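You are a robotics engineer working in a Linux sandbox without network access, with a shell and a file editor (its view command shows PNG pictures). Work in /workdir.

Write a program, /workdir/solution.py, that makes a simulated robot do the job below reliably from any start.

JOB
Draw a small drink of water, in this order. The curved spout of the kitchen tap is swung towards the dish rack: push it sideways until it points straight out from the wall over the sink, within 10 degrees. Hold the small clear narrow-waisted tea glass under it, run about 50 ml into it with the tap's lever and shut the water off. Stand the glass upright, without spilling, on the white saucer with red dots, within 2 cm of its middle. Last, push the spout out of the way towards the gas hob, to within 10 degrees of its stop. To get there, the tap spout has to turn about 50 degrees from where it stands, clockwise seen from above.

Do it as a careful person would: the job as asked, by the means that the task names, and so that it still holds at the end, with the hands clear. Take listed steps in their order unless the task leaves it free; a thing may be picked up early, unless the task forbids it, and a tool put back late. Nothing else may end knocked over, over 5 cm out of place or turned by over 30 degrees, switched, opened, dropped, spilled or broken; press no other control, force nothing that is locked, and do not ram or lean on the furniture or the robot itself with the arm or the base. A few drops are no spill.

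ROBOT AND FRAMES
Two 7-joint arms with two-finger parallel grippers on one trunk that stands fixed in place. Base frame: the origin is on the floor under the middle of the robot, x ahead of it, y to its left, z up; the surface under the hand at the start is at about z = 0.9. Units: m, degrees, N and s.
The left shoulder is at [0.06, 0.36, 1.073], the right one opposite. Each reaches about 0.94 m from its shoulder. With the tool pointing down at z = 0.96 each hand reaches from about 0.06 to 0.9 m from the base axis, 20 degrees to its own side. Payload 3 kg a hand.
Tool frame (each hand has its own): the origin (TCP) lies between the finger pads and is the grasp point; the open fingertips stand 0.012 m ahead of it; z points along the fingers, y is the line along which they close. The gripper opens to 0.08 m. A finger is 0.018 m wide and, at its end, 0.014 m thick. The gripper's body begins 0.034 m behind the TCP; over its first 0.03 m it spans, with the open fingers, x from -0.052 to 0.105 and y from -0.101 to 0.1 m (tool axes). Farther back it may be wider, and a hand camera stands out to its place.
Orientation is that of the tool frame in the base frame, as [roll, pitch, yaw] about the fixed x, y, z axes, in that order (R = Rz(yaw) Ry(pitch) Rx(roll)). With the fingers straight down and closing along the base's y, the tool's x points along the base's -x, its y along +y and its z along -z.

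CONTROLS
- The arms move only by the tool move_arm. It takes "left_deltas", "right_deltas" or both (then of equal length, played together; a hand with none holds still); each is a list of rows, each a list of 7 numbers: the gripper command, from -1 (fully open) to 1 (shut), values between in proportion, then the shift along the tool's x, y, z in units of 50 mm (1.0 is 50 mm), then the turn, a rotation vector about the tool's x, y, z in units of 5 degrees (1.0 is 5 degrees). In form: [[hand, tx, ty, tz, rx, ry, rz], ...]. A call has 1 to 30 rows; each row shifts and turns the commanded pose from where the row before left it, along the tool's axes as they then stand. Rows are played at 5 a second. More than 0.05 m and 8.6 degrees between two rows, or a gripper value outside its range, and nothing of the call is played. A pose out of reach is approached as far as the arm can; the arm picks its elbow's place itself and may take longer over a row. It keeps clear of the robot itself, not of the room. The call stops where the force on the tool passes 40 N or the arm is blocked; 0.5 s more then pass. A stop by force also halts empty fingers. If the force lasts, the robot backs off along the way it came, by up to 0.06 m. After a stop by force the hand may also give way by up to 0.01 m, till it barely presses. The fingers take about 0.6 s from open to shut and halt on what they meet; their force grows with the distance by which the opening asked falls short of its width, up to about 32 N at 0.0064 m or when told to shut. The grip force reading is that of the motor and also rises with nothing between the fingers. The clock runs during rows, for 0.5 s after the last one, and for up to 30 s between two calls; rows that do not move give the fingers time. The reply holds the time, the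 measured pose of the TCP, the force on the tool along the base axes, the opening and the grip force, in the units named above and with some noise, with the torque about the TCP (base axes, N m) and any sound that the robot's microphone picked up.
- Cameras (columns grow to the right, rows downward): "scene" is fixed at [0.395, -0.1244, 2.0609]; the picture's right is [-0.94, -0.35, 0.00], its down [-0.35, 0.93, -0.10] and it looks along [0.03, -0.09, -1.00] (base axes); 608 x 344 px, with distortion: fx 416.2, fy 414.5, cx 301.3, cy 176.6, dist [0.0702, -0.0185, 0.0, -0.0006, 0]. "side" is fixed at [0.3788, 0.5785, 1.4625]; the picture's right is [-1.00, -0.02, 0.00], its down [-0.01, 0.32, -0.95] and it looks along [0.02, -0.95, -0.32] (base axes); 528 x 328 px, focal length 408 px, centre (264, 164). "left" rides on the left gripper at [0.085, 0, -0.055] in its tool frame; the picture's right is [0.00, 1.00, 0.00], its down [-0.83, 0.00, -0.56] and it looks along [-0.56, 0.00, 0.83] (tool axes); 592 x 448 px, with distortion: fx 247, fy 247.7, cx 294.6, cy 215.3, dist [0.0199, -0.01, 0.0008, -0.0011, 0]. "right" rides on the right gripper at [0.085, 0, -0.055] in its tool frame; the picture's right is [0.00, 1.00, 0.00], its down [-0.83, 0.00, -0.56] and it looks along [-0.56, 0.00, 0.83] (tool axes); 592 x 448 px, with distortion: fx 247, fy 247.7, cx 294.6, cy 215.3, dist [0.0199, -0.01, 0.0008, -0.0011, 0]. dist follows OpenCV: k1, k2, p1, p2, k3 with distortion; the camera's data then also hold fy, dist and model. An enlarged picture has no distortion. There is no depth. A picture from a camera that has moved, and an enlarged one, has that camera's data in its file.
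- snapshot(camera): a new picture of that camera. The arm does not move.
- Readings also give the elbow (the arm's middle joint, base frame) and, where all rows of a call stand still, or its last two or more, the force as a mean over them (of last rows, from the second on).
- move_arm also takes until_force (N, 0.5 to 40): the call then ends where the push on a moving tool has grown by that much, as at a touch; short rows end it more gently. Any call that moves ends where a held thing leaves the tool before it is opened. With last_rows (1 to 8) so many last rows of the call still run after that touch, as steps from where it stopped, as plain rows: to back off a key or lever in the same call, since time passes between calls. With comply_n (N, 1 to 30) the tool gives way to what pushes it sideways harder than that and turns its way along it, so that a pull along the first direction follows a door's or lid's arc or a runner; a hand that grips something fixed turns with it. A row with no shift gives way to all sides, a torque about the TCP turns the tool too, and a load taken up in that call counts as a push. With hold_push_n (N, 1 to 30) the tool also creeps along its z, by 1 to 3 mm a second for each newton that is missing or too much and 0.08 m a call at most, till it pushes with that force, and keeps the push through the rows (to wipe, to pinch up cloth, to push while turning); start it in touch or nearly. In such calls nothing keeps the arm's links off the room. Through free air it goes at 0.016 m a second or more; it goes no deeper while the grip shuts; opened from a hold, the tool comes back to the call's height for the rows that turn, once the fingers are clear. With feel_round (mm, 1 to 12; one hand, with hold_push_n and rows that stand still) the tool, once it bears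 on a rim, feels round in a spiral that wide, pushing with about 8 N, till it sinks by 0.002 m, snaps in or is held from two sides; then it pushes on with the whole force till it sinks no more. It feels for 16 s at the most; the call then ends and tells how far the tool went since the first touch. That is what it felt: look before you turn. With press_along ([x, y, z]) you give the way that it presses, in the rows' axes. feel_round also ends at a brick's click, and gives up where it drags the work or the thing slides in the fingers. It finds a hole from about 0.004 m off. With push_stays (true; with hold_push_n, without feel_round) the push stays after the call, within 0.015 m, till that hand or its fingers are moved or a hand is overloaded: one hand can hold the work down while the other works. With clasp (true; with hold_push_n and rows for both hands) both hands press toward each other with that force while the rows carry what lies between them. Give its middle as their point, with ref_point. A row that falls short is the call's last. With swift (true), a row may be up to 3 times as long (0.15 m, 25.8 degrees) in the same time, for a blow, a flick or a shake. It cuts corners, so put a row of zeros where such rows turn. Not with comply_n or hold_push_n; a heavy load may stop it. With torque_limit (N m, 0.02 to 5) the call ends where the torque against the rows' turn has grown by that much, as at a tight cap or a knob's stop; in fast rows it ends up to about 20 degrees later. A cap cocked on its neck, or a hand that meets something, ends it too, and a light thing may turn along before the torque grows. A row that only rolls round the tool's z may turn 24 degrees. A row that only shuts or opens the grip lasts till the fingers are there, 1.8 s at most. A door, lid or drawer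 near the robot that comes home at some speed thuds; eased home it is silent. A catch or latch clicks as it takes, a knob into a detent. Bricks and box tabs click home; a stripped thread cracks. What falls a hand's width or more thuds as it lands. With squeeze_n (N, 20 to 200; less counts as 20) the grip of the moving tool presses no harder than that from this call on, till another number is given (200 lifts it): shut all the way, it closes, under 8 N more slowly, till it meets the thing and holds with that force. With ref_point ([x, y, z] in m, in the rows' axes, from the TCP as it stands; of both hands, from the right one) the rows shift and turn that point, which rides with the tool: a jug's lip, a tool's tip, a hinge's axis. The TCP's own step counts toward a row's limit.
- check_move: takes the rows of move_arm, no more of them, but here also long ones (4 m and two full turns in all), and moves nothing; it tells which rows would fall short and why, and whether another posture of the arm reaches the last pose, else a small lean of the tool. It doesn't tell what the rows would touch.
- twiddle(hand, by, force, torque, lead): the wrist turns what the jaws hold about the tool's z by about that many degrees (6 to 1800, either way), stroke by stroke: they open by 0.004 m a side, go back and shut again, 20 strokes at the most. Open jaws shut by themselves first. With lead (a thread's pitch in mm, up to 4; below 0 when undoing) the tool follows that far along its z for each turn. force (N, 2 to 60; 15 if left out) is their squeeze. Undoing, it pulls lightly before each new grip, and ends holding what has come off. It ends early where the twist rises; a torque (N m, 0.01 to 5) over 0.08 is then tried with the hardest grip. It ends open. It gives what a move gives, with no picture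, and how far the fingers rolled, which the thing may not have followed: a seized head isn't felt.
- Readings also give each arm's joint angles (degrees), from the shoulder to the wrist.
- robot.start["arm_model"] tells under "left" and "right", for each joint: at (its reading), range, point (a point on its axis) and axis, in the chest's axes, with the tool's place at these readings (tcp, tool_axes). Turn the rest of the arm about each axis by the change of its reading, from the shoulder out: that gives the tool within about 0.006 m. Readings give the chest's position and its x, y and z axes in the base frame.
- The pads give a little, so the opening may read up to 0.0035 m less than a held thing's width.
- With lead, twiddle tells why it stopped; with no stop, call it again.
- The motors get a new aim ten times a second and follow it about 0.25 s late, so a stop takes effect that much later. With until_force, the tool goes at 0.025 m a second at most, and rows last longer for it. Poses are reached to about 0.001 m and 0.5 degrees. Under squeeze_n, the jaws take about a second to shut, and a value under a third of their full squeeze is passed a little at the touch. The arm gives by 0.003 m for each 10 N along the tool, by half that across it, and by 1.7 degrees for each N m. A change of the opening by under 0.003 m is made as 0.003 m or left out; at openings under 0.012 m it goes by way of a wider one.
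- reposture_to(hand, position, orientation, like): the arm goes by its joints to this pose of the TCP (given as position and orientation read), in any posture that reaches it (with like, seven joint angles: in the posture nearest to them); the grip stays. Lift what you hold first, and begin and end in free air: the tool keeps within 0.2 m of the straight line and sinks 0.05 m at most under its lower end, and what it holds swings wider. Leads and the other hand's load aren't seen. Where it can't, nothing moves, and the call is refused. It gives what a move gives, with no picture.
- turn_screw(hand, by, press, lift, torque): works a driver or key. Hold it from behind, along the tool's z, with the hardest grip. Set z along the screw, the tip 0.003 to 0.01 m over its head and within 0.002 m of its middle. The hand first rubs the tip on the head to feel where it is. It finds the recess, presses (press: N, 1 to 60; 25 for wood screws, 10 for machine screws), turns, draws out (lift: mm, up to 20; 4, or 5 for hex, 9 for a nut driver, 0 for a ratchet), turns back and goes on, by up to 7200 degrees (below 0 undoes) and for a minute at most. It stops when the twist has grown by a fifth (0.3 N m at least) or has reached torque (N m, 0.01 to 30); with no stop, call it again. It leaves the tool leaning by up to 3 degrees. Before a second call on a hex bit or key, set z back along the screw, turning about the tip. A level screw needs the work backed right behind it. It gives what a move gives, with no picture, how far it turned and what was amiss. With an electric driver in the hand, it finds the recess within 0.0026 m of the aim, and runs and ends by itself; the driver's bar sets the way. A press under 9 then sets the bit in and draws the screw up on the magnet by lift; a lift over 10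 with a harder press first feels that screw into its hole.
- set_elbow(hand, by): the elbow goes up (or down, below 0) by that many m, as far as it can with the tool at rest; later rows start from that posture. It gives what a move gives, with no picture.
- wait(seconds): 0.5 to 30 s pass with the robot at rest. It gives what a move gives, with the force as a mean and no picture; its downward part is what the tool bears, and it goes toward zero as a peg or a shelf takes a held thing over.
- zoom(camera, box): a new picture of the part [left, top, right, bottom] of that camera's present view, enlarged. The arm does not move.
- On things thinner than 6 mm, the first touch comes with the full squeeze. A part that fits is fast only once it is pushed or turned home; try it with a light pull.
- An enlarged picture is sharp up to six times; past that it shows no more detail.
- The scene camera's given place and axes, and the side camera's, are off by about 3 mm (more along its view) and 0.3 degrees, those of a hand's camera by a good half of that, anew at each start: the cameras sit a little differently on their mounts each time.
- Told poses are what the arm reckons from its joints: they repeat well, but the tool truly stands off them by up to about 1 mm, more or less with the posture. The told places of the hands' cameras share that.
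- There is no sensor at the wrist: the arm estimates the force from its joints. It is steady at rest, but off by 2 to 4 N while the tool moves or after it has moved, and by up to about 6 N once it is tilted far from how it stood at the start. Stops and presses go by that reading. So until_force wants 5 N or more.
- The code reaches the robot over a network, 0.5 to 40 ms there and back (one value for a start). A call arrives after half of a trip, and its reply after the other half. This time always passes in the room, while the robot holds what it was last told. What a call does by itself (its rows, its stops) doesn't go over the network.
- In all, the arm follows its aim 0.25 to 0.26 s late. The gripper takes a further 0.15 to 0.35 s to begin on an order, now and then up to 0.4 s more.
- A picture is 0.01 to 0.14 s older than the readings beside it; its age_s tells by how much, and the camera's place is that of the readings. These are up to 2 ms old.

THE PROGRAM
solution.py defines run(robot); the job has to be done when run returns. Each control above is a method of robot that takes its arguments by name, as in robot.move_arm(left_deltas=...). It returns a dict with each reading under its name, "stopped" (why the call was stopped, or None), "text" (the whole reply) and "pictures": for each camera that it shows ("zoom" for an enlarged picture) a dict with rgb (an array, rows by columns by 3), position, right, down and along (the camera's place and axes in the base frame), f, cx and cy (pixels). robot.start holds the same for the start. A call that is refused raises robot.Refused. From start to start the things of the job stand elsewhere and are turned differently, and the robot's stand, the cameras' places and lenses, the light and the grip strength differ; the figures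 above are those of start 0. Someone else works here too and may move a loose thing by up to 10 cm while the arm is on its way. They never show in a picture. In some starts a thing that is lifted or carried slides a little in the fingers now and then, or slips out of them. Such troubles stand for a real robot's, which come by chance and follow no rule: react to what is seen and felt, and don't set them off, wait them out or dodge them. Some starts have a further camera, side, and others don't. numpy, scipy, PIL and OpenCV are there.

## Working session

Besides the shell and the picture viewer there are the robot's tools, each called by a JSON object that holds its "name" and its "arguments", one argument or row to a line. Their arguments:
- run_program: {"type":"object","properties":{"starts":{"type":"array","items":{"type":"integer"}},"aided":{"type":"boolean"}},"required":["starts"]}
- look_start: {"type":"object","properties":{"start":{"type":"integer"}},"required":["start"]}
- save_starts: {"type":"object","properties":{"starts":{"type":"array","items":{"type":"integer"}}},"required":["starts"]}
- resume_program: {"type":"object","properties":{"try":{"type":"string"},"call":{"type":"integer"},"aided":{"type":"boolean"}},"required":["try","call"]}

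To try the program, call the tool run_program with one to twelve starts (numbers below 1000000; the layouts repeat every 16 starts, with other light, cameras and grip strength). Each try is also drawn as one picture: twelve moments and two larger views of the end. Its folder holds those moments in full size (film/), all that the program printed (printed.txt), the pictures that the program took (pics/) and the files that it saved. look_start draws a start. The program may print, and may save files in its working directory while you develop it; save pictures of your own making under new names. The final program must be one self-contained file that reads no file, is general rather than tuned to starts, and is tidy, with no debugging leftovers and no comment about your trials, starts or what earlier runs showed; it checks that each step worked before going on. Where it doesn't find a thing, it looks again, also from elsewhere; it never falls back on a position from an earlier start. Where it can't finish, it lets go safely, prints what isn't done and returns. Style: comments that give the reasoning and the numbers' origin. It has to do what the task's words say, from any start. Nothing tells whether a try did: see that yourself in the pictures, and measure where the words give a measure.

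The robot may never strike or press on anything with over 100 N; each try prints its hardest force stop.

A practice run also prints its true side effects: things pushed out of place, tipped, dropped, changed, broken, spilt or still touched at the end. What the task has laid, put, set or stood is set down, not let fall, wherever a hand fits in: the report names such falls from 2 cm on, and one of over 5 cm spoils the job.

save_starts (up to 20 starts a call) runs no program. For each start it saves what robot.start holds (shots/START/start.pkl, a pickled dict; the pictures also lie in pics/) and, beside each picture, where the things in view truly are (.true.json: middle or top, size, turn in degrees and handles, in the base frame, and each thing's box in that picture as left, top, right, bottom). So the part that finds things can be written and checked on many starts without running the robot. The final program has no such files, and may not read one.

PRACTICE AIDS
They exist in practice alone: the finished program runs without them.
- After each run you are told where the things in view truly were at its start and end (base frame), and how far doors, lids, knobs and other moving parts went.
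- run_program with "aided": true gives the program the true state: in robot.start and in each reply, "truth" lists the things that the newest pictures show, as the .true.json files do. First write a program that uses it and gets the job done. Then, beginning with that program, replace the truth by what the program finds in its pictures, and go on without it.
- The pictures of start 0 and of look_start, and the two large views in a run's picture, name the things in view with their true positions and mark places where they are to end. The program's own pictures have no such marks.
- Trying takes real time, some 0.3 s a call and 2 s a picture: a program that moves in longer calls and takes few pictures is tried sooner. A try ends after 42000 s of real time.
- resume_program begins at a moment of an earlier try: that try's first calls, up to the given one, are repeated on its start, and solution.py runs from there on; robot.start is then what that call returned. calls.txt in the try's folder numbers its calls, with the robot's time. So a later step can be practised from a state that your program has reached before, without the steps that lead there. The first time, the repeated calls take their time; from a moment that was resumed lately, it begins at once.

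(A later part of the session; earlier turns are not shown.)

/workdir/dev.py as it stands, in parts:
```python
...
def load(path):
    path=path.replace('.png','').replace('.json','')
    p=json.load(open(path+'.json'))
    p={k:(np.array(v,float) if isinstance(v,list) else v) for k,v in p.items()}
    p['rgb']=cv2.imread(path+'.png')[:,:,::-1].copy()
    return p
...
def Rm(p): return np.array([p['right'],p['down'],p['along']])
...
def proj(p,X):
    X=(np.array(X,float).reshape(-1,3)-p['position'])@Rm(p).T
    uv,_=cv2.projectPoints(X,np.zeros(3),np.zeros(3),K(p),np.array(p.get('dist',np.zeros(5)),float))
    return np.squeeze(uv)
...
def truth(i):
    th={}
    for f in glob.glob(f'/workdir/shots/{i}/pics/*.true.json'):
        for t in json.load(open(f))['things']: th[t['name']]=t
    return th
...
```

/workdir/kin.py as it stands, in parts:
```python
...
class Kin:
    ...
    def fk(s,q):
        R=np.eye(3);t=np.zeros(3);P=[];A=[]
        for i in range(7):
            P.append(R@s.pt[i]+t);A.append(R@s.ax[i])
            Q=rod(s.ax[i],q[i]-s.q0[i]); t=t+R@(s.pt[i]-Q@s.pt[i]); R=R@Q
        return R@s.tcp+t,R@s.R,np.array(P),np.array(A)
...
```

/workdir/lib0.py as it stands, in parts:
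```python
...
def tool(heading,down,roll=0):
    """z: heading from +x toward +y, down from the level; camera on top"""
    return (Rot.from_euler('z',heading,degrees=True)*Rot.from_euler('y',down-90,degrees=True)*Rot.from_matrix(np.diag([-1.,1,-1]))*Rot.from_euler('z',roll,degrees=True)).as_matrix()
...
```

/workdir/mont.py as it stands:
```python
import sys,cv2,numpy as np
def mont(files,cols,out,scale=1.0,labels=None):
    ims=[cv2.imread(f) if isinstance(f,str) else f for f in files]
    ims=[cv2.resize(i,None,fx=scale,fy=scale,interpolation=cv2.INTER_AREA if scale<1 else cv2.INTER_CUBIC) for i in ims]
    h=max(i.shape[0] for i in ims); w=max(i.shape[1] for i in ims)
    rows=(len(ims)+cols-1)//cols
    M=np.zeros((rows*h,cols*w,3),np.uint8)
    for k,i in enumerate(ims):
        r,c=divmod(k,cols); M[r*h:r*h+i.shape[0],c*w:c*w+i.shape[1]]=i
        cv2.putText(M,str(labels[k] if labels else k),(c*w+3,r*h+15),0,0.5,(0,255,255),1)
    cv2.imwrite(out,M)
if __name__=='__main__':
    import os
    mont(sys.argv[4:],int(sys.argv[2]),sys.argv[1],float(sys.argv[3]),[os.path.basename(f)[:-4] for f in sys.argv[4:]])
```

```bash
cd /workdir; cut -c1-260 runs/004_start0/printed.txt
```

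```text
4.5 left [0.4404, 0.0401, 1.1195] [-179.4, 80.0, 90.6] F [-1.6, 1.2, -1.4] None T [-0.17, 0.11, -0.01] w 0.0799 0.0 q [107.7, -69.9, -73.4, 153.4, 28.0, 8.2, -95.7] None [] ["left joints allow a turn about the tool's z of: [180.0, -240.0]"]
7.2 right [0.5574, -0.2639, 1.1748] [-179.9, 47.6, -134.7] F [-2.0, 0.6, 0.3] None T [-0.62, 0.03, -0.38] w 0.05 0.1 q [45.5, -32.0, -35.3, 144.7, 21.9, 23.9, -54.3] None [] ["right joints allow a turn about the tool's z of: [190.0, -210.0]"]
8.6 right [0.5903, -0.2317, 1.1353] [179.8, 48.3, -135.4] F [-3.2, -0.7, 1.2] None T [-0.66, 0.16, -0.08] w 0.05 0.0 q [59.3, -23.8, -44.7, 142.0, 31.8, 15.8, -61.5] None [] ["right joints allow a turn about the tool's z of: [200.0, -220.0]"]
12.8 right [0.5281, -0.0873, 1.1362] [-179.8, 48.0, -161.5] F [-1.3, -0.1, 0.7] None T [-0.43, 0.12, 0.07] w 0.05 0.0 q [-6.9, -21.7, 38.8, 147.5, 8.9, 3.0, 8.7] None [] ["right joints allow a turn about the tool's z of: [160.0, -270.0]"]
-0.4
14.4 right [0.4716, -0.116, 1.1876] [-179.9, 48.1, -161.6] F [-1.7, -1.4, 0.1] None T [-0.38, 0.12, -0.2] w 0.05 0.0 q [6.2, -37.2, 26.5, 153.0, 14.2, 14.3, 4.1] None [] ["right joints allow a turn about the tool's z of: [150.0, -270.0]"]
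17.5 right [0.404, -0.5682, 1.0997] [-179.9, 0.2, 179.6] F [-2.9, 0.2, -2.1] None T [-0.34, -0.23, -0.19] w 0.0799 0.1 q [-15.1, -27.9, -14.4, 141.6, -7.3, 65.5, -24.5] None [] ["right joints allow a turn about the tool's z of: [200.0, -230.0]"]
19.5 right [0.4077, -0.5672, 0.9775] [-179.9, 0.0, -179.9] F [-0.3, 0.0, 1.2] None T [-0.36, -0.25, -0.18] w 0.0799 0.0 q [-14.5, -17.4, -16.7, 152.0, -7.1, 45.0, -25.6] None [] ["right joints allow a turn about the tool's z of: [150.0, -220.0]"]
21.7 right [0.4077, -0.5673, 0.9775] [180.0, 0.0, -179.9] F [0.0, 0.0, 1.1] [-0.16, 0.01, 1.1] T [-0.35, -0.2, -0.18] w 0.05 18.3 q [-14.5, -17.4, -16.7, 152.0, -7.1, 45.0, -25.6] None [] ["right joints allow a turn about the tool's z of: [150.0, -220.0]"]
22.9 right [0.4064, -0.568, 0.9995] [180.0, -0.1, -179.9] F [-0.8, 1.6, -3.6] None T [-0.48, -0.1, -0.4] w 0.05 18.6 q [-14.8, -20.0, -16.3, 150.6, -7.4, 49.0, -25.4] None [] ["right joints allow a turn about the tool's z of: [190.0, -220.0]"]
{'name': 'tea glass', 'centre': [0.405, -0.568, 0.966], 'size': [0.051, 0.053, 0.087], 'yaw': 173.0, 'tilt': 1, 'foot_top_z': [0.922, 1.01]}
27.3 right [0.4113, -0.1594, 1.0275] [-180.0, 0.1, -90.0] F [-1.8, -1.0, -1.6] None T [-0.12, -0.21, -0.18] w 0.05 18.8 q [26.4, -22.0, 3.2, 148.5, 1.6, 53.4, -61.5] None [] ["right joints allow a turn about the tool's z of: [220.0, -190.0]"]
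{'name': 'tea glass', 'centre': [0.411, -0.16, 0.994], 'size': [0.051, 0.053, 0.087], 'yaw': -97.0, 'tilt': 1, 'foot_top_z': [0.95, 1.038]}
29.4 left [0.4274, 0.009, 1.1032] [179.5, 79.8, 89.5] F [-0.1, 1.8, -1.3] None T [-0.04, 0.23, -0.34] w 0.0799 0.0 q [115.0, -71.7, -75.9, 153.6, 27.8, 1.0, -97.5] stopped in row 4 (left hand): the arm was blocked (forearm on something outside); the commanded 
31.3 left [0.4239, 0.0018, 1.1085] [179.7, 79.8, 89.7] F [-0.3, 0.5, -1.7] None T [-0.24, 0.13, -0.14] w 0.0799 0.0 q [116.3, -71.4, -75.3, 153.4, 28.0, -0.3, -96.6] stopped in row 3 (left hand): the arm was blocked (forearm on something outside); the commande
34.9 left [0.4242, 0.0016, 1.1085] [179.8, 79.8, 89.9] F [-0.3, 0.2, -1.3] [-0.28, 0.21, -1.68] T [-0.2, 0.14, -0.15] w 0.0 23.0 q [116.3, -71.4, -75.3, 153.4, 28.0, -0.3, -96.6] None [] ["left joints allow a turn about the tool's z of: [190.0, -250.0]", 'stop
36.3 right [0.411, -0.1596, 1.028] [-179.9, 0.1, -90.1] F [0.1, 0.2, 0.3] [-0.03, 0.07, -0.05] T [-0.29, 0.04, -0.38] w 0.0799 0.0 q [26.4, -22.1, 3.2, 148.5, 1.6, 53.4, -61.4] None [] ["right joints allow a turn about the tool's z of: [220.0, -190.0]", 'heard
39.2 right [0.41, -0.3099, 1.1102] [179.8, 0.0, -135.4] F [-1.2, -0.2, -1.9] None T [-0.33, 0.01, -0.32] w 0.0799 0.1 q [9.8, -36.7, -1.5, 147.4, -0.8, 69.4, -35.7] None [] ["right joints allow a turn about the tool's z of: [210.0, -230.0]", 'stops so far: 2']
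40.2 left [0.4304, -0.0064, 1.0998] [178.9, 79.6, 88.8] F [-1.3, 0.1, -2.1] None T [-0.26, 0.08, -0.3] w 0.0 22.6 q [118.7, -71.7, -77.3, 151.9, 27.3, -0.8, -97.6] stopped in row 3 (left hand): the arm was blocked (forearm on something outside); the commanded 
{'name': 'tea glass', 'centre': [0.411, -0.16, 0.792], 'size': [0.051, 0.053, 0.087], 'yaw': -98.0, 'tilt': 0, 'foot_top_z': [0.748, 0.835]}
```

View /workdir/runs/004_start0/film.png

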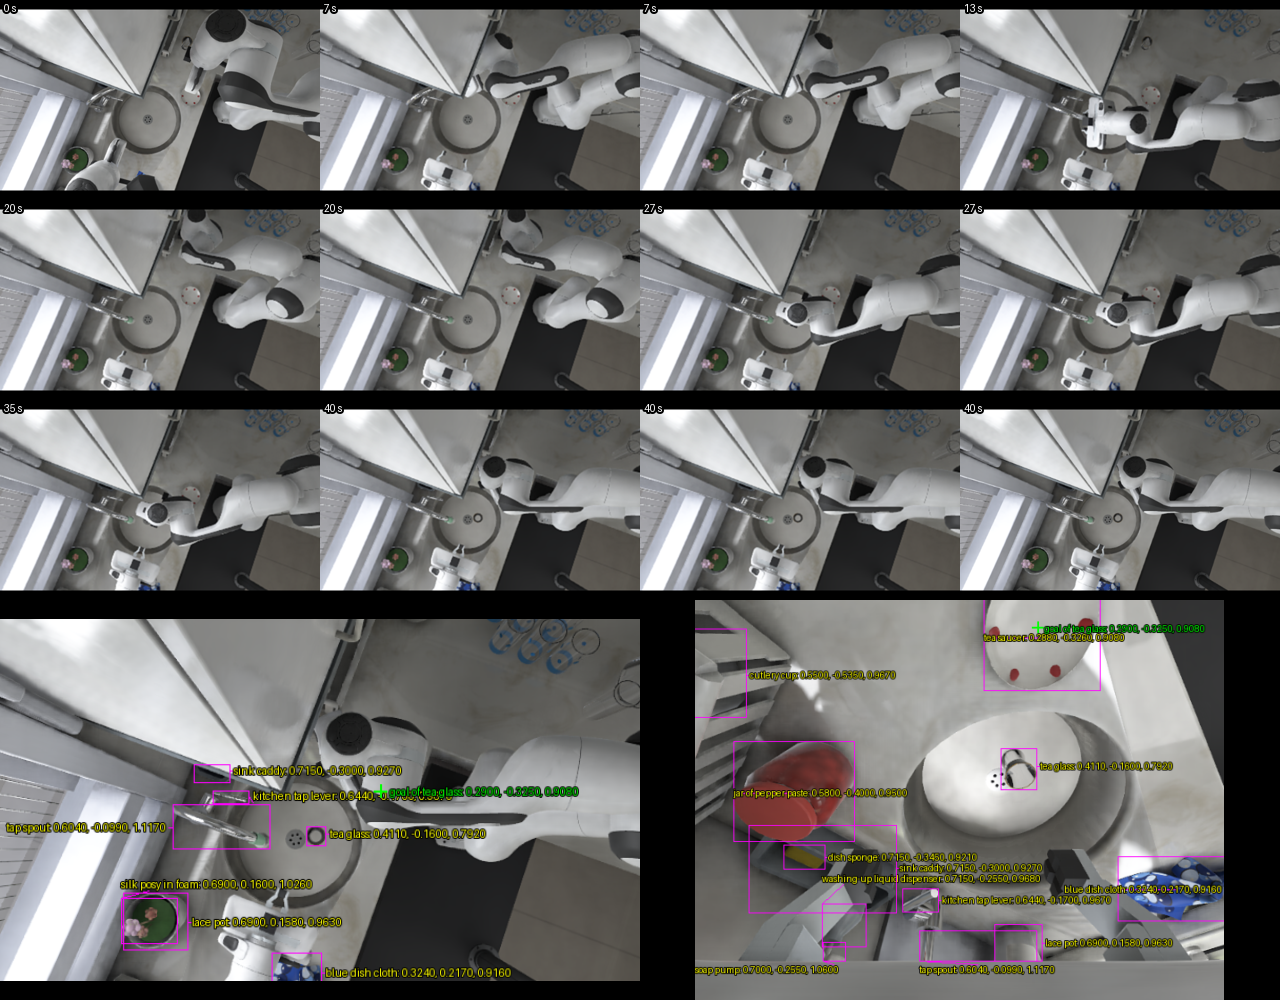

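```bash
cd /workdir; cat > t2.py <<'E'
from kin import *
np.set_printoptions(precision=1,suppress=True,linewidth=170)
L=Kin('left');Rr=Kin('right')
P=np.array([0.7,-0.1,0])
def K(x,y,z): return P+[x,y,z]
def follow(k,q,way,w=np.ones(7),pull=0,qn=None):
    p,R=k.fk(q)[:2]
    for t,T in way:
        rv=Rot.from_matrix(R.T@T).as_rotvec(); n=int(max(np.linalg.norm(t-p)/0.005,np.linalg.norm(rv)/0.015,1))
        for i in range(1,n+1):
            tp=p+(t-p)*i/n; TR=R@Rot.from_rotvec(rv*i/n).as_matrix()
            x,Q,Pt,A=k.fk(q)
            e=np.r_[tp-x,Rot.from_matrix(TR@Q.T).as_rotvec()]
            J=np.r_[np.cross(A,x-Pt).T,A.T]
            Ji=(w[:,None]*J.T)@np.linalg.inv(J@(w[:,None]*J.T)+1e-6*np.eye(6))
            q=q+Ji@e
            if pull: q=q+(np.eye(7)-Ji@J)@(qn-q)*pull
        p,R=t,T
    return q
def sl(a,r=0.172,z=1.135): a=np.radians(a); return K(-r*np.cos(a),-r*np.sin(a),z)
for pull in (0,0.002,0.01,0.05):
  print(pull)
  print(np.degrees(follow(L,L.q0,[(K(-0.33,0.22,1.28),tool(-45,70)),(K(-0.26,0.14,1.12),tool(-90,10))],pull=pull,qn=L.q0)),'true [107.7, -69.9, -73.4, 153.4, 28.0, 8.2, -95.7]')
  R=tool(45,42)
  q=follow(Rr,Rr.q0,[(K(-0.36,-0.25,1.2),tool(20,70)),(sl(50)-R[:,2]*0.06,R)],pull=pull,qn=Rr.q0);print(np.degrees(q),'[45.5, -32.0, -35.3, 144.7, 21.9, 23.9, -54.3]')
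  q=follow(Rr,np.radians([45.5, -32.0, -35.3, 144.7, 21.9, 23.9, -54.3]),[(sl(50),R)],pull=pull,qn=Rr.q0);print(np.degrees(q),'[59.3, -23.8, -44.7, 142.0, 31.8, 15.8, -61.5]')
  q=follow(Rr,np.radians([59.3, -23.8, -44.7, 142.0, 31.8, 15.8, -61.5]),[(sl(a),tool(20+a/2,42)) for a in np.arange(47,-5,-3)],pull=pull,qn=Rr.q0);print(np.degrees(q),'[-6.9, -21.7, 38.8, 147.5, 8.9, 3.0, 8.7]')
  q=follow(Rr,np.radians([6.2, -37.2, 26.5, 153.0, 14.2, 14.3, 4.1]),[(np.array([0.407,-0.568,1.1]),tool(0,90))],pull=pull,qn=Rr.q0);print(np.degrees(q),'[-15.1, -27.9, -14.4, 141.6, -7.3, 65.5, -24.5]')
  q=follow(Rr,np.radians([-14.8, -20.0, -16.3, 150.6, -7.4, 49.0, -25.4]),[(np.array([0.407,-0.568,1.027]),tool(0,90)),(np.array([0.41,-0.16,1.027]),tool(90,90))],pull=pull,qn=Rr.q0);print(np.degrees(q),'[26.4, -22.0, 3.2, 148.5, 1.6, 53.4, -61.5]')
  q=follow(Rr,Rr.q0,[(K(-0.36,-0.2,1.2),tool(0,70)),(K(-0.25,-0.135,1.13),tool(10,30))],pull=pull,qn=Rr.q0);print(np.degrees(q),'[9.4, -41.7, 20.1, 173.8, 27.7, -12.6, -8.2]')
E
python3 t2.py
```

```text
0
[107.8 -70.4 -73.7 153.6  26.1   7.8 -94.4] true [107.7, -69.9, -73.4, 153.4, 28.0, 8.2, -95.7]
[ 46.2 -32.3 -35.9 144.9  21.6  23.2 -54. ] [45.5, -32.0, -35.3, 144.7, 21.9, 23.9, -54.3]
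[ 58.9 -23.8 -44.4 142.1  31.3  16.1 -61.4] [59.3, -23.8, -44.7, 142.0, 31.8, 15.8, -61.5]
[ -7.4 -21.6  39.3 147.7   8.7   2.8   9.2] [-6.9, -21.7, 38.8, 147.5, 8.9, 3.0, 8.7]
[-15.8 -27.2 -13.7 141.1  -6.8  65.6 -25.1] [-15.1, -27.9, -14.4, 141.6, -7.3, 65.5, -24.5]
[ 26.2 -22.1   3.5 148.7   1.6  53.4 -61.5] [26.4, -22.0, 3.2, 148.5, 1.6, 53.4, -61.5]
[  6.1 -42.8  16.8 175.1   7.3 -12.6   6.9] [9.4, -41.7, 20.1, 173.8, 27.7, -12.6, -8.2]
0.002
[108.  -71.2 -74.4 153.9  22.7   7.4 -91.9] true [107.7, -69.9, -73.4, 153.4, 28.0, 8.2, -95.7]
[ 46.  -32.3 -35.7 144.9  21.8  23.3 -54.1] [45.5, -32.0, -35.3, 144.7, 21.9, 23.9, -54.3]
[ 58.8 -23.8 -44.3 142.1  31.4  16.1 -61.5] [59.3, -23.8, -44.7, 142.0, 31.8, 15.8, -61.5]
[ -7.3 -21.6  39.2 147.7   8.5   2.8   9.3] [-6.9, -21.7, 38.8, 147.5, 8.9, 3.0, 8.7]
[-14.8 -27.3 -14.6 141.1  -7.3  65.7 -24.8] [-15.1, -27.9, -14.4, 141.6, -7.3, 65.5, -24.5]
[ 27.1 -22.1   2.6 148.7   1.2  53.4 -61.2] [26.4, -22.0, 3.2, 148.5, 1.6, 53.4, -61.5]
[  6.  -42.8  16.8 175.1   7.2 -12.6   7.1] [9.4, -41.7, 20.1, 173.8, 27.7, -12.6, -8.2]
0.01
[108.4 -73.6 -76.7 154.5  11.2   6.6 -83.3] true [107.7, -69.9, -73.4, 153.4, 28.0, 8.2, -95.7]
[ 45.5 -32.  -35.2 144.9  22.7  23.4 -54.7] [45.5, -32.0, -35.3, 144.7, 21.9, 23.9, -54.3]
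[ 58.5 -23.7 -44.  142.   31.9  16.2 -61.8] [59.3, -23.8, -44.7, 142.0, 31.8, 15.8, -61.5]
[ -7.1 -21.5  38.9 147.7   7.9   2.8   9.8] [-6.9, -21.7, 38.8, 147.5, 8.9, 3.0, 8.7]
[-11.9 -27.7 -17.2 141.   -8.6  65.9 -23.6] [-15.1, -27.9, -14.4, 141.6, -7.3, 65.5, -24.5]
[ 29.4 -22.1   0.4 148.7   0.2  53.4 -60.4] [26.4, -22.0, 3.2, 148.5, 1.6, 53.4, -61.5]
[  5.9 -42.8  16.7 175.1   6.6 -12.6   7.5] [9.4, -41.7, 20.1, 173.8, 27.7, -12.6, -8.2]
0.05
[109.6 -79.3 -82.8 154.1 -18.6   7.1 -61.2] true [107.7, -69.9, -73.4, 153.4, 28.0, 8.2, -95.7]
[ 43.1 -31.1 -32.9 144.6  25.8  24.  -57. ] [45.5, -32.0, -35.3, 144.7, 21.9, 23.9, -54.3]
[ 57.  -23.  -42.4 141.8  34.   16.7 -63.3] [59.3, -23.8, -44.7, 142.0, 31.8, 15.8, -61.5]
[ -6.2 -21.3  37.6 147.8   5.3   2.7  11.9] [-6.9, -21.7, 38.8, 147.5, 8.9, 3.0, 8.7]
[ -7.6 -28.4 -20.9 140.9 -10.7  66.2 -21.8] [-15.1, -27.9, -14.4, 141.6, -7.3, 65.5, -24.5]
[ 29.8 -22.1  -0.  148.7   0.   53.4 -60.3] [26.4, -22.0, 3.2, 148.5, 1.6, 53.4, -61.5]
[  5.6 -42.9  16.4 175.2   4.7 -12.6   8.9] [9.4, -41.7, 20.1, 173.8, 27.7, -12.6, -8.2]
```

```bash
cd /workdir; python3 -c "
from dev import *
from mont import mont
B=[(-0.26,0.1,-1.0,-0.084,1.385,2.2),(-1.5,-0.2,-1.0,-0.64,1.385,2.2),(-1.5,-0.2,-1.0,-0.80,1.13,1.385),(-0.22,0.06,-0.8,-0.37,0.9,1.025),(-0.2,-0.08,-0.53,-0.39,0.9,1.11),(-0.41,-0.25,-0.83,-0.67,0.9,1.02),(-0.75,-0.5,-0.85,-0.65,0.9,1.03),(-0.165,-0.075,-0.345,-0.255,0.9,1.0),(-0.03,0.06,-0.3,-0.1,0.9,0.955),(-0.03,0.045,-0.185,-0.125,0.9,1.075),(-0.07,0.05,0.2,0.32,0.9,1.15),(-0.47,-0.29,0.22,0.44,0.9,0.955),(-0.5,0.05,0.44,1.0,0.9,0.98),(-0.5,0.05,0.52,1.0,0.9,1.15)]
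import itertools
ims=[]
for i,c in [(0,'side'),(6,'side'),(1,'side'),(5,'side'),(8,'scene'),(4,'scene'),(0,'left'),(12,'side'),(11,'right')]:
    p=load(f'shots/{i}/pics/000_{c}');P=np.array(truth(i)['tap spout']['pivot']);P[2]=0
    im=cv2.resize(p['rgb'][:,:,::-1],None,fx=1,fy=1)
    for k,b in enumerate(B):
        col=[(0,255,255),(0,255,0),(255,0,255),(0,0,255),(255,255,0)][k%5]
        C=np.array(list(itertools.product(b[:2],b[2:4],b[4:])))+P
        for a,e in itertools.combinations(range(8),2):
            if bin(a^e).count('1')==1:
                X=np.linspace(C[a],C[e],30); cc=(X-p['position'])@Rm(p).T; ok=(cc[:,2]>0.05)&(np.hypot(cc[:,0],cc[:,1])<1.6*cc[:,2])
                if ok.sum()>1: cv2.polylines(im,[proj(p,X[ok]).astype('i4')],False,col,1)
    ims.append(im)
mont(ims,3,'v/a.png')
"
```

```text
(no output)
```

View /workdir/v/a.png

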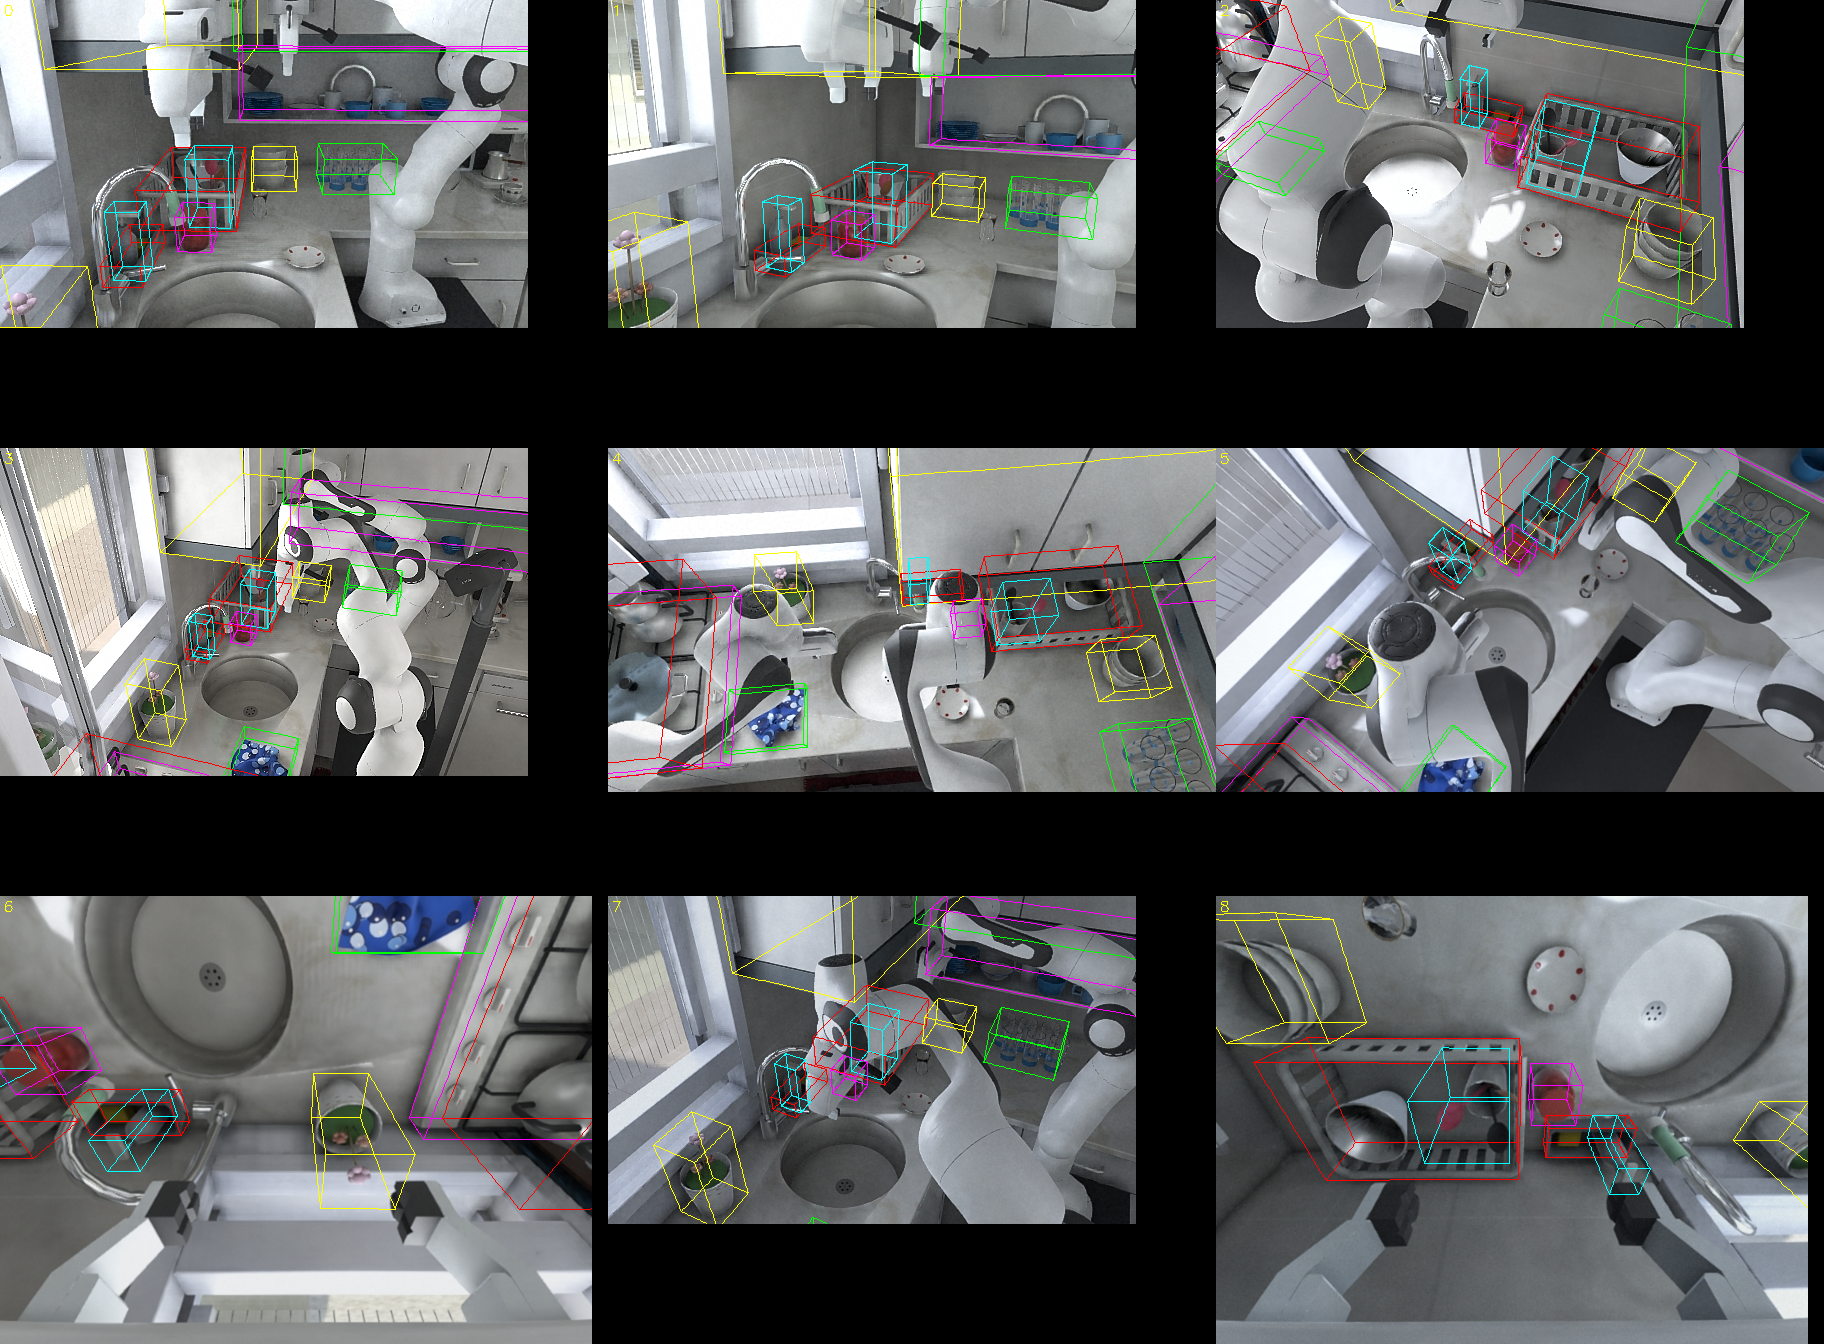

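```bash
cd /workdir; mkdir -p src; cat > src/a_head.py <<'E'
import cv2
import numpy as np
from scipy.optimize import least_squares
from scipy.spatial.transform import Rotation

COUNTER_Z = 0.9
SINK_XY, SINK_R = np.array([-0.240, -0.032]), 0.18
FRONT_X = -0.5
FURNITURE = np.array([
    [-2.00, -0.50, -2.000, -0.385, 0.000, 0.900],  # side counter
    [0.070, 0.500, -2.000, 2.000, 0.000, 3.000],   # back wall
    [-0.26, 0.100, -2.000, -0.084, 1.385, 3.000],  # wall cupboard, with handles
    [-2.00, 0.100, -2.000, -0.640, 1.385, 3.000],  # side cupboards
    [-2.00, 0.100, -2.000, -0.800, 0.900, 1.385],  # side shelf
    [-0.22, 0.060, -0.800, -0.370, 0.900, 1.025],  # dish rack
    [-0.20, -0.08, -0.530, -0.390, 0.900, 1.110],  # its spoons
    [-0.41, -0.25, -0.830, -0.670, 0.900, 1.020],  # bowls
    [-0.75, -0.50, -0.850, -0.650, 0.900, 1.030],  # tall glasses
    [-0.165, -0.075, -0.345, -0.255, 0.900, 1.000],  # jar
    [-0.03, 0.060, -0.300, -0.100, 0.900, 0.955],  # caddy
    [-0.03, 0.045, -0.185, -0.125, 0.900, 1.075],  # soap pump
    [-0.07, 0.050, 0.200, 0.320, 0.900, 1.150],    # flower pot
    [-0.47, -0.29, 0.220, 0.440, 0.900, 0.955],    # cloth
    [-0.50, 0.050, 0.440, 2.000, 0.900, 0.980],    # hob
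    [-0.50, 0.050, 0.520, 2.000, 0.900, 1.150],    # its pots
])
UP = np.array([0.0, 0.0, 1.0])


class Failed(Exception):
    """A step can't be done; the text says why."""
E
cat > src/b_arm.py <<'E'


# ---------------------------------------------------------------- geometry

def turn(axis, degrees):
    return Rotation.from_rotvec(np.radians(degrees) * np.asarray(axis, float)).as_matrix()


def angle_between(a, b):
    return np.degrees(Rotation.from_matrix(a.T @ b).magnitude())


def blend(a, b, shares):
    """Poses on the straight way from pose a to pose b."""
    spin = Rotation.from_matrix(a[1].T @ b[1]).as_rotvec()
    return [(a[0] + s * (b[0] - a[0]), a[1] @ Rotation.from_rotvec(s * spin).as_matrix())
            for s in shares]


def backed(pose, distance):
    """The pose drawn back along the fingers."""
    return pose[0] - distance * pose[1][:, 2], pose[1]


def raised(pose, height):
    return pose[0] + height * UP, pose[1]


class Kitchen:
    """The kitchen's frame in the base frame, and what stands in the arms' way."""

    def __init__(self, tap_xy, yaw):
        self.origin = np.array([*tap_xy, 0.0])
        self.axes = turn(UP, yaw)
        self.spout_angle = None
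        self.loose = {}  # name: (middle, radius) of the glass and the saucer

    def at(self, x, y, z):
        return self.origin + self.axes @ [x, y, z]

    def local(self, points):
        return (points - self.origin) @ self.axes

    def tool(self, heading, dip):
        """Tool axes with the fingers along a heading (0: to the wall, 90: to the hob), dipping
        below the level; they close level, and the camera is on the lower side."""
        return (self.axes @ turn(UP, heading) @ turn([0, 1, 0], dip - 90)
                @ np.diag([-1.0, 1.0, -1.0]))

    def on_spout(self, angle, reach, z):
        """A point in the spout's plane; angle 0 is straight out, the rack's side is positive."""
        a = np.radians(angle)
        return self.at(-reach * np.cos(a), -reach * np.sin(a), z)

    def tap_balls(self):
        """The tap as balls: column, half-round arch, sleeve and lever."""
        line = [(0.0, z) for z in np.arange(0.92, 1.11, 0.02)]
        line += [(0.085 * (1 - np.cos(a)), 1.115 + 0.085 * np.sin(a)) for a in np.linspace(0, 3, 14)]
        line += [(0.170, 1.11), (0.174, 1.09), (0.177, 1.07), (0.180, 1.055)]
        points = [self.on_spout(self.spout_angle, *p) for p in line]
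        points += [self.at(-0.012 - 0.088 * s, -0.066 - 0.008 * s, 0.96 + 0.014 * s)
                   for s in np.linspace(0, 1, 6)]
        return np.array(points), np.r_[[0.026] * 3, [0.013] * (len(line) - 7), [0.017] * 4, [0.007] * 6]

    def clearance(self, points, radii):
        """Free space round each ball (..., 3) to the furniture and the loose things."""
        p = self.local(points)
        outside = np.maximum(np.maximum(FURNITURE[:, ::2] - p[..., None, :],
                                        p[..., None, :] - FURNITURE[:, 1::2]), 0)
        free = np.sqrt((outside ** 2).sum(-1).min(-1))
        # The counter is open over the sink and ends at its front edge.
        past_edge = np.maximum(SINK_R - np.linalg.norm(p[..., :2] - SINK_XY, axis=-1), FRONT_X - p[..., 0])
        free = np.minimum(free, np.hypot(np.maximum(past_edge, 0), np.maximum(p[..., 2] - COUNTER_Z, 0)))
        for middle, radius in self.loose.values():
            free = np.minimum(free, np.linalg.norm(points - middle, axis=-1) - radius)
        return free - radii


def gaps(points, radii, others, other_radii):
    """Free space round each ball (..., M, 3) to the nearest of some other balls (..., K, 3)."""
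    squares = ((points ** 2).sum(-1)[..., None] + (others ** 2).sum(-1)[..., None, :]
               - 2 * points @ np.swapaxes(others, -1, -2))
    return (np.sqrt(np.maximum(squares, 0)) - other_radii).min(-1) - radii


class Chain:
    """One arm's kinematics, from robot.start, for many postures at once (rows of q, radians)."""

    # The hand as balls (x, y, z, radius in the tool frame): the open fingers, the body
    # (0.2 wide, from 0.034 behind the TCP), the camera on its stalk and the last link.
    HAND = np.array([(0, y, z, 0.013) for y in (-0.047, 0.047) for z in (0.0, -0.02)]
                    + [(0, y, z, r) for y in np.linspace(-0.078, 0.078, 5)
                       for z, r in ((-0.056, 0.024), (-0.08, 0.028))]
                    + [(0.085, 0, -0.055, 0.025), (0.06, 0, -0.09, 0.02), (0, 0, -0.125, 0.05)]
                    + [(0, 0, z, 0.046) for z in (-0.16, -0.2, -0.24)])
    FINGERS = 4
    # Links, wrist first: 5 + 7 balls of wrist and forearm, 2 of the elbow, 9 from there down.
    RADII = np.r_[HAND[:, 3], [0.05] * 5, [0.04] * 3, [0.06] * 4, [0.065] * 2, [0.06] * 4,
                  [0.065] * 2, [0.075] * 3]
    MOVING = len(RADII) - 5

    def __init__(self, start, side):
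        model = start["arm_model"][side]
        chest, chest_axes = np.array(start["chest position"]), np.array(start["chest axes"])
        self.q0 = np.radians(model["at"])
        self.low, self.high = np.radians(model["range"]).T
        self.points = chest + np.array(model["point"]) @ chest_axes
        axes = np.array(model["axis"]) @ chest_axes
        self.axes = axes / np.linalg.norm(axes, axis=1, keepdims=True)
        self.cross = np.cross(np.eye(3), self.axes[:, None, :])
        self.tcp = chest + np.array(model["tcp"]) @ chest_axes
        self.tool = Rotation.from_matrix((np.array(model["tool_axes"]) @ chest_axes).T).as_matrix()

    def forward(self, q):
        """TCP, tool axes, and each joint's point and axis."""
        rot, shift = np.tile(np.eye(3), (len(q), 1, 1)), np.zeros((len(q), 3))
        points, axes = [], []
        for point, axis, cross, angle in zip(self.points, self.axes, self.cross, (q - self.q0).T):
            points.append(rot @ point + shift)
            axes.append(rot @ axis)
            angle = angle[:, None, None]
            rot = rot @ (np.eye(3) + np.sin(angle) * cross + (1 - np.cos(angle)) * (cross @ cross))
            shift = points[-1] - rot @ point
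        return rot @ self.tcp + shift, rot @ self.tool, np.stack(points, 1), np.stack(axes, 1)

    def step(self, q, place, rot):
        """The least joint motion towards a pose, which is how the robot follows rows too.
        Returns the new postures and the error before the step (0.3 m count as a radian)."""
        tcp, tool, points, axes = self.forward(q)
        error = np.c_[place - tcp, 0.3 * Rotation.from_matrix(rot @ tool.transpose(0, 2, 1)).as_rotvec()]
        jac_t = np.concatenate([np.cross(axes, tcp[:, None] - points), 0.3 * axes], 2)
        normal = jac_t.transpose(0, 2, 1) @ jac_t + 2e-5 * np.eye(6)
        change = (jac_t @ np.linalg.solve(normal, error[..., None]))[..., 0]
        change /= np.maximum(1, np.abs(change).max(1, keepdims=True) / 0.4)
        return np.clip(q + change, self.low, self.high), np.linalg.norm(error, axis=1)

    def postures(self, pose, near):
        """Postures that reach a pose: one near the given one, the others with the elbow all round."""
        rng = np.random.default_rng(0)
        middle = (self.low + self.high) / 2
        q = np.vstack([near, near + rng.normal(0, 0.35, (40, 7)),
                       middle + (self.high - self.low) * rng.uniform(-0.35, 0.35, (80, 7))])
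        for _ in range(25):
            q, error = self.step(q, *pose)
        q = q[error < 1e-3]
        return q[np.sort(np.unique(np.round(q / 0.15), axis=0, return_index=True)[1])]

    def follow(self, q, way):
        """The postures (steps, N, 7) through which rows along a way lead, and the worst miss."""
        trace, miss = [q], np.zeros(len(q))
        for a, b in zip(way, way[1:]):
            count = int(max(np.linalg.norm(b[0] - a[0]) / 0.02, angle_between(a[1], b[1]) / 4)) + 1
            for pose in blend(a, b, np.arange(1, count + 1) / count):
                for _ in range(3):
                    q, error = self.step(q, *pose)
                trace.append(q)
                miss = np.maximum(miss, error)
        return np.array(trace), miss

    def balls(self, q):
        """Ball middles that cover the arm; the links' sizes are those of this make of arm."""
        tcp, tool, points, axes = self.forward(q)
        shoulder, upper, elbow, wrist = (points[:, i] for i in (1, 2, 3, 4))
        back = axes[:, 4] * np.sign((axes[:, 4] * (elbow - wrist)).sum(1, keepdims=True))
        links = [wrist + s * axes[:, 5] for s in (-0.04, 0, 0.04, 0.085)]
        links += [(wrist + tcp - 0.207 * tool[:, :, 2]) / 2]
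        links += [wrist + 0.075 * axes[:, 5] + s * back for s in (0.07, 0.13, 0.19)]
        links += [wrist + s * back for s in (0.2, 0.26, 0.32, 0.38)]
        links += [elbow + s * axes[:, 3] for s in (-0.055, 0.055)]
        links += [shoulder + s * (upper - shoulder) for s in (1, 0.8, 0.55, 0.3)]
        links += [shoulder + s * axes[:, 1] for s in (-0.06, 0.06)]
        links += [shoulder - s * UP for s in (0.1, 0.2, 0.3)]
        hand = tcp[:, None] + self.HAND[:, :3] @ tool.transpose(0, 2, 1)
        return np.concatenate([hand, np.stack(links, 1)], 1)

    def margin(self, q):
        """Degrees to the nearest joint limit."""
        return np.degrees(np.minimum(q - self.low, self.high - q).min(-1))
E
cat > plan_dev.py <<'E'
import pickle,numpy as np
exec(open('/workdir/src/a_head.py').read()+open('/workdir/src/b_arm.py').read())
np.set_printoptions(precision=3,suppress=True,linewidth=170)
S=pickle.load(open('/workdir/shots/0/start.pkl','rb'))
L,R=Chain(S,'left'),Chain(S,'right')
PIV=[(0.7,-0.1),(0.7,-0.2),(0.75,-0.2),(0.8,-0.15),(0.85,-0.1),(0.85,-0.15)]
def clear(c,k,q,other=None,fingers=False,extra=None):
    sh=q.shape[:-1];B=c.balls(q.reshape(-1,7));n=c.MOVING;f=0 if fingers else c.FINGERS
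    room=k.clearance(B[:,:n],c.RADII[:n]).min(1)
    tap=gaps(B[:,f:n],c.RADII[f:n],*k.tap_balls()).min(1)
    h=len(c.HAND)+5
    own=gaps(B[:,:h],c.RADII[:h],B[:,-9:],c.RADII[-9:]).min(1)
    ot=gaps(B[:,f:n],c.RADII[f:n],other,c.RADII).min(1) if other is not None else own*0+1
    return np.stack([room,tap,own,ot],-1).reshape(*sh,4)
def best(c,k,way,other=None):
    q=c.postures(way[0],c.q0)
    if not len(q): return None
    tr,miss=c.follow(q,way)
    cl=clear(c,k,tr,other).min(0); m=c.margin(tr).min(0)
    sc=np.minimum(np.minimum(cl.min(1),0.04),m/600)+m/6000-(miss>2e-3)-0.002*np.abs(q-c.q0).max(1)
    i=sc.argmax(); return tr[:,i],cl[i],m[i],miss[i]
E
cat > t3.py <<'E'
from plan_dev import *
import time
for P in [PIV[0],PIV[2],PIV[4]]:
    k=Kitchen(P,0);k.spout_angle=0
    T=k.tool(-95,10)
    way=[(k.at(-0.29,0.08,1.02),T),(k.at(-0.29,-0.04,1.0),T),(k.at(-0.183,0,0.992),T)]
    t=time.time();tr,cl,m,miss=best(L,k,way);print('left',np.degrees(tr[0]).round(),np.degrees(tr[-1]).round(),cl,m,miss,time.time()-t)
    LB=L.balls(tr[-1:])[0]
    k.loose={'g':(k.at(-0.183,0,1.01),0.028)}
    for lean in (20,30,40,50):
      for pitch in (10,20,30,40):
        T=turn([1,0,0],lean)@k.tool(0,90-pitch)
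        p=k.at(-0.085,-0.073,0.972)
        way=[backed((p,T),0.06),(p,T),(p+[0.003,0,0.02],T)]
        r=best(R,k,way,LB)
        print(P,lean,pitch,*( (np.degrees(r[0][-1]).round(),r[1],r[2].round()) if r else [None]))
E
python3 t3.py
```

```text
left [ 112.   -8.  -81.  145.  102.   60. -147.] [  88.   38.  -62.  122.  123.   90. -132.] [0.019 0.009 0.129 1.   ] 28.809853106396112 0.0013583565854087764 0.08623433113098145
(0.7, -0.1) 20 10 [-35.  11.  52. 128.  15.  31.   5.] [0.028 0.022 0.287 0.035] 45.0
(0.7, -0.1) 20 20 [-66.  48.  84. 129. -65.  34.  61.] [0.028 0.013 0.2   0.029] 40.0
(0.7, -0.1) 20 30 [-66.  41.  81. 131. -80.  23.  77.] [ 0.023 -0.001  0.165  0.021] 36.0
(0.7, -0.1) 20 40 [-78. -38.  98. 132. 107.  27. -51.] [ 0.013 -0.011  0.192  0.013] 34.0
(0.7, -0.1) 30 10 [ -9.   8.  25. 127.  42.  35. -16.] [0.026 0.022 0.301 0.047] 45.0
(0.7, -0.1) 30 20 [-47.  12.  66. 134.  40.  16. -14.] [0.031 0.02  0.226 0.04 ] 38.0
(0.7, -0.1) 30 30 [-66.  43.  77. 132. -80.  13.  78.] [0.024 0.017 0.158 0.033] 34.0
(0.7, -0.1) 30 40 [ 32.   8.  -8. 127. 118.   6. -80.] [0.012 0.007 0.253 0.025] 38.0
(0.7, -0.1) 40 10 [-46.  15.  61. 128.  46.  33. -22.] [0.015 0.022 0.261 0.058] 44.0
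(0.7, -0.1) 40 20 [-53.  16.  71. 132.  57.  19. -30.] [0.016 0.02  0.22  0.052] 38.0
(0.7, -0.1) 40 30 [ 50.   6. -31. 132.  95.  24. -55.] [0.018 0.017 0.226 0.045] 35.0
(0.7, -0.1) 40 40 [ 81.  11. -61. 132. 120.  23. -72.] [0.018 0.015 0.205 0.037] 36.0
(0.7, -0.1) 50 10 [-38.  13.  49. 127.  63.  41. -35.] [-0.002  0.022  0.269  0.068] 44.0
(0.7, -0.1) 50 20 [-55.  18.  71. 131.  72.  25. -43.] [0.003 0.02  0.217 0.06 ] 38.0
(0.7, -0.1) 50 30 [ 125.  -20. -105.  131.   96.   15.  -65.] [0.011 0.017 0.195 0.049] 35.0
(0.7, -0.1) 50 40 [ 84.  12. -68. 134. 124.  35. -70.] [0.016 0.015 0.196 0.038] 34.0
left [ -16.   23.   58.  126.  101.   46. -146.] [   2.   45.   46.   97.   85.   38. -136.] [0.015 0.009 0.238 1.   ] 47.97393729512948 9.093384285846143e-07 0.06267356872558594
(0.75, -0.2) 20 10 [-53.  22.  60. 120.  -1.  36.   6.] [0.028 0.022 0.324 0.035] 52.0
(0.75, -0.2) 20 20 [-41.  14.  49. 127.  18.  22.  -7.] [0.028 0.013 0.279 0.029] 44.0
(0.75, -0.2) 20 30 [-74.  53.  81. 126. -77.  29.  59.] [ 0.023 -0.001  0.197  0.021] 41.0
(0.75, -0.2) 20 40 [ 38.  11. -24. 126.  93.   9. -66.] [ 0.013 -0.011  0.257  0.013] 39.0
(0.75, -0.2) 30 10 [-35.  16.  40. 120.  31.  40. -17.] [0.026 0.022 0.333 0.047] 53.0
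(0.75, -0.2) 30 20 [-53.  18.  60. 127.  29.  23. -17.] [0.031 0.02  0.267 0.04 ] 45.0
(0.75, -0.2) 30 30 [ 105.  -56. -101.  127.  -71.   21.   55.] [0.024 0.017 0.194 0.033] 40.0
(0.75, -0.2) 30 40 [-16.  11.  29. 126.  97.  10. -72.] [0.02  0.007 0.254 0.025] 39.0
(0.75, -0.2) 40 10 [  2.  14.  -3. 117.  55.  51. -33.] [0.015 0.022 0.334 0.058] 55.0
(0.75, -0.2) 40 20 [ 29.  12. -28. 122.  71.  45. -43.] [0.016 0.02  0.294 0.052] 47.0
(0.75, -0.2) 40 30 [ -9.  10.  15. 126.  80.  29. -53.] [0.019 0.017 0.281 0.045] 41.0
(0.75, -0.2) 40 40 [-48.  17.  60. 126. 100.  12. -76.] [0.018 0.015 0.225 0.037] 39.0
(0.75, -0.2) 50 10 [-32.  18.  32. 117.  55.  52. -35.] [-0.002  0.022  0.335  0.068] 56.0
(0.75, -0.2) 50 20 [-45.  18.  48. 123.  64.  38. -42.] [0.003 0.02  0.285 0.06 ] 48.0
(0.75, -0.2) 50 30 [-61.  24.  68. 127.  73.  22. -53.] [0.011 0.017 0.234 0.049] 41.0
(0.75, -0.2) 50 40 [ 115.  -34. -102.  125.   98.    7.  -82.] [0.016 0.015 0.221 0.038] 40.0
left [  -9.   21.   34.  120.   89.   62. -138.] [   3.   44.   30.   90.   79.   55. -128.] [0.011 0.009 0.286 1.   ] 53.730713622084195 1.002924792847969e-06 0.06600618362426758
(0.85, -0.1) 20 10 [-2. 31. 17. 93. 12. 44.  5.] [0.028 0.022 0.364 0.035] 67.0
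(0.85, -0.1) 20 20 [ 19.  27.  -5. 100.  31.  31.  -6.] [0.028 0.013 0.36  0.029] 62.0
(0.85, -0.1) 20 30 [ 47.  31. -35. 103.  61.  26. -24.] [ 0.023 -0.001  0.349  0.021] 57.0
(0.85, -0.1) 20 40 [ 68.  44. -59. 104.  94.  29. -41.] [ 0.013 -0.011  0.332  0.013] 54.0
(0.85, -0.1) 30 10 [  9.  30.   2.  93.  37.  46. -11.] [0.026 0.022 0.362 0.047] 68.0
(0.85, -0.1) 30 20 [ 20.  27.  -9. 100.  51.  35. -19.] [0.031 0.02  0.357 0.04 ] 66.0
(0.85, -0.1) 30 30 [ 12.  26.   4. 105.  55.  18. -25.] [0.024 0.017 0.347 0.033] 49.0
(0.85, -0.1) 30 40 [ 62.  39. -53. 104. 102.  31. -46.] [0.02  0.007 0.334 0.025] 59.0
(0.85, -0.1) 40 10 [  7.  31.   1.  93.  51.  50. -20.] [0.015 0.022 0.36  0.058] 67.0
(0.85, -0.1) 40 20 [ 26.  29. -18.  99.  70.  43. -30.] [0.016 0.02  0.355 0.052] 69.0
(0.85, -0.1) 40 30 [ 26.  27. -14. 103.  81.  30. -40.] [0.019 0.017 0.347 0.045] 62.0
(0.85, -0.1) 40 40 [ 39.  29. -26. 104. 103.  26. -54.] [0.018 0.015 0.341 0.037] 57.0
(0.85, -0.1) 50 10 [  7.  32.  -1.  93.  64.  55. -28.] [-0.002  0.022  0.36   0.068] 66.0
(0.85, -0.1) 50 20 [ -1.  29.  12. 100.  68.  39. -33.] [0.003 0.02  0.354 0.06 ] 68.0
(0.85, -0.1) 50 30 [  1.  27.  13. 103.  83.  29. -45.] [0.011 0.017 0.346 0.049] 62.0
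(0.85, -0.1) 50 40 [  7.  26.   9. 104. 105.  23. -62.] [0.016 0.015 0.341 0.038] 56.0
```

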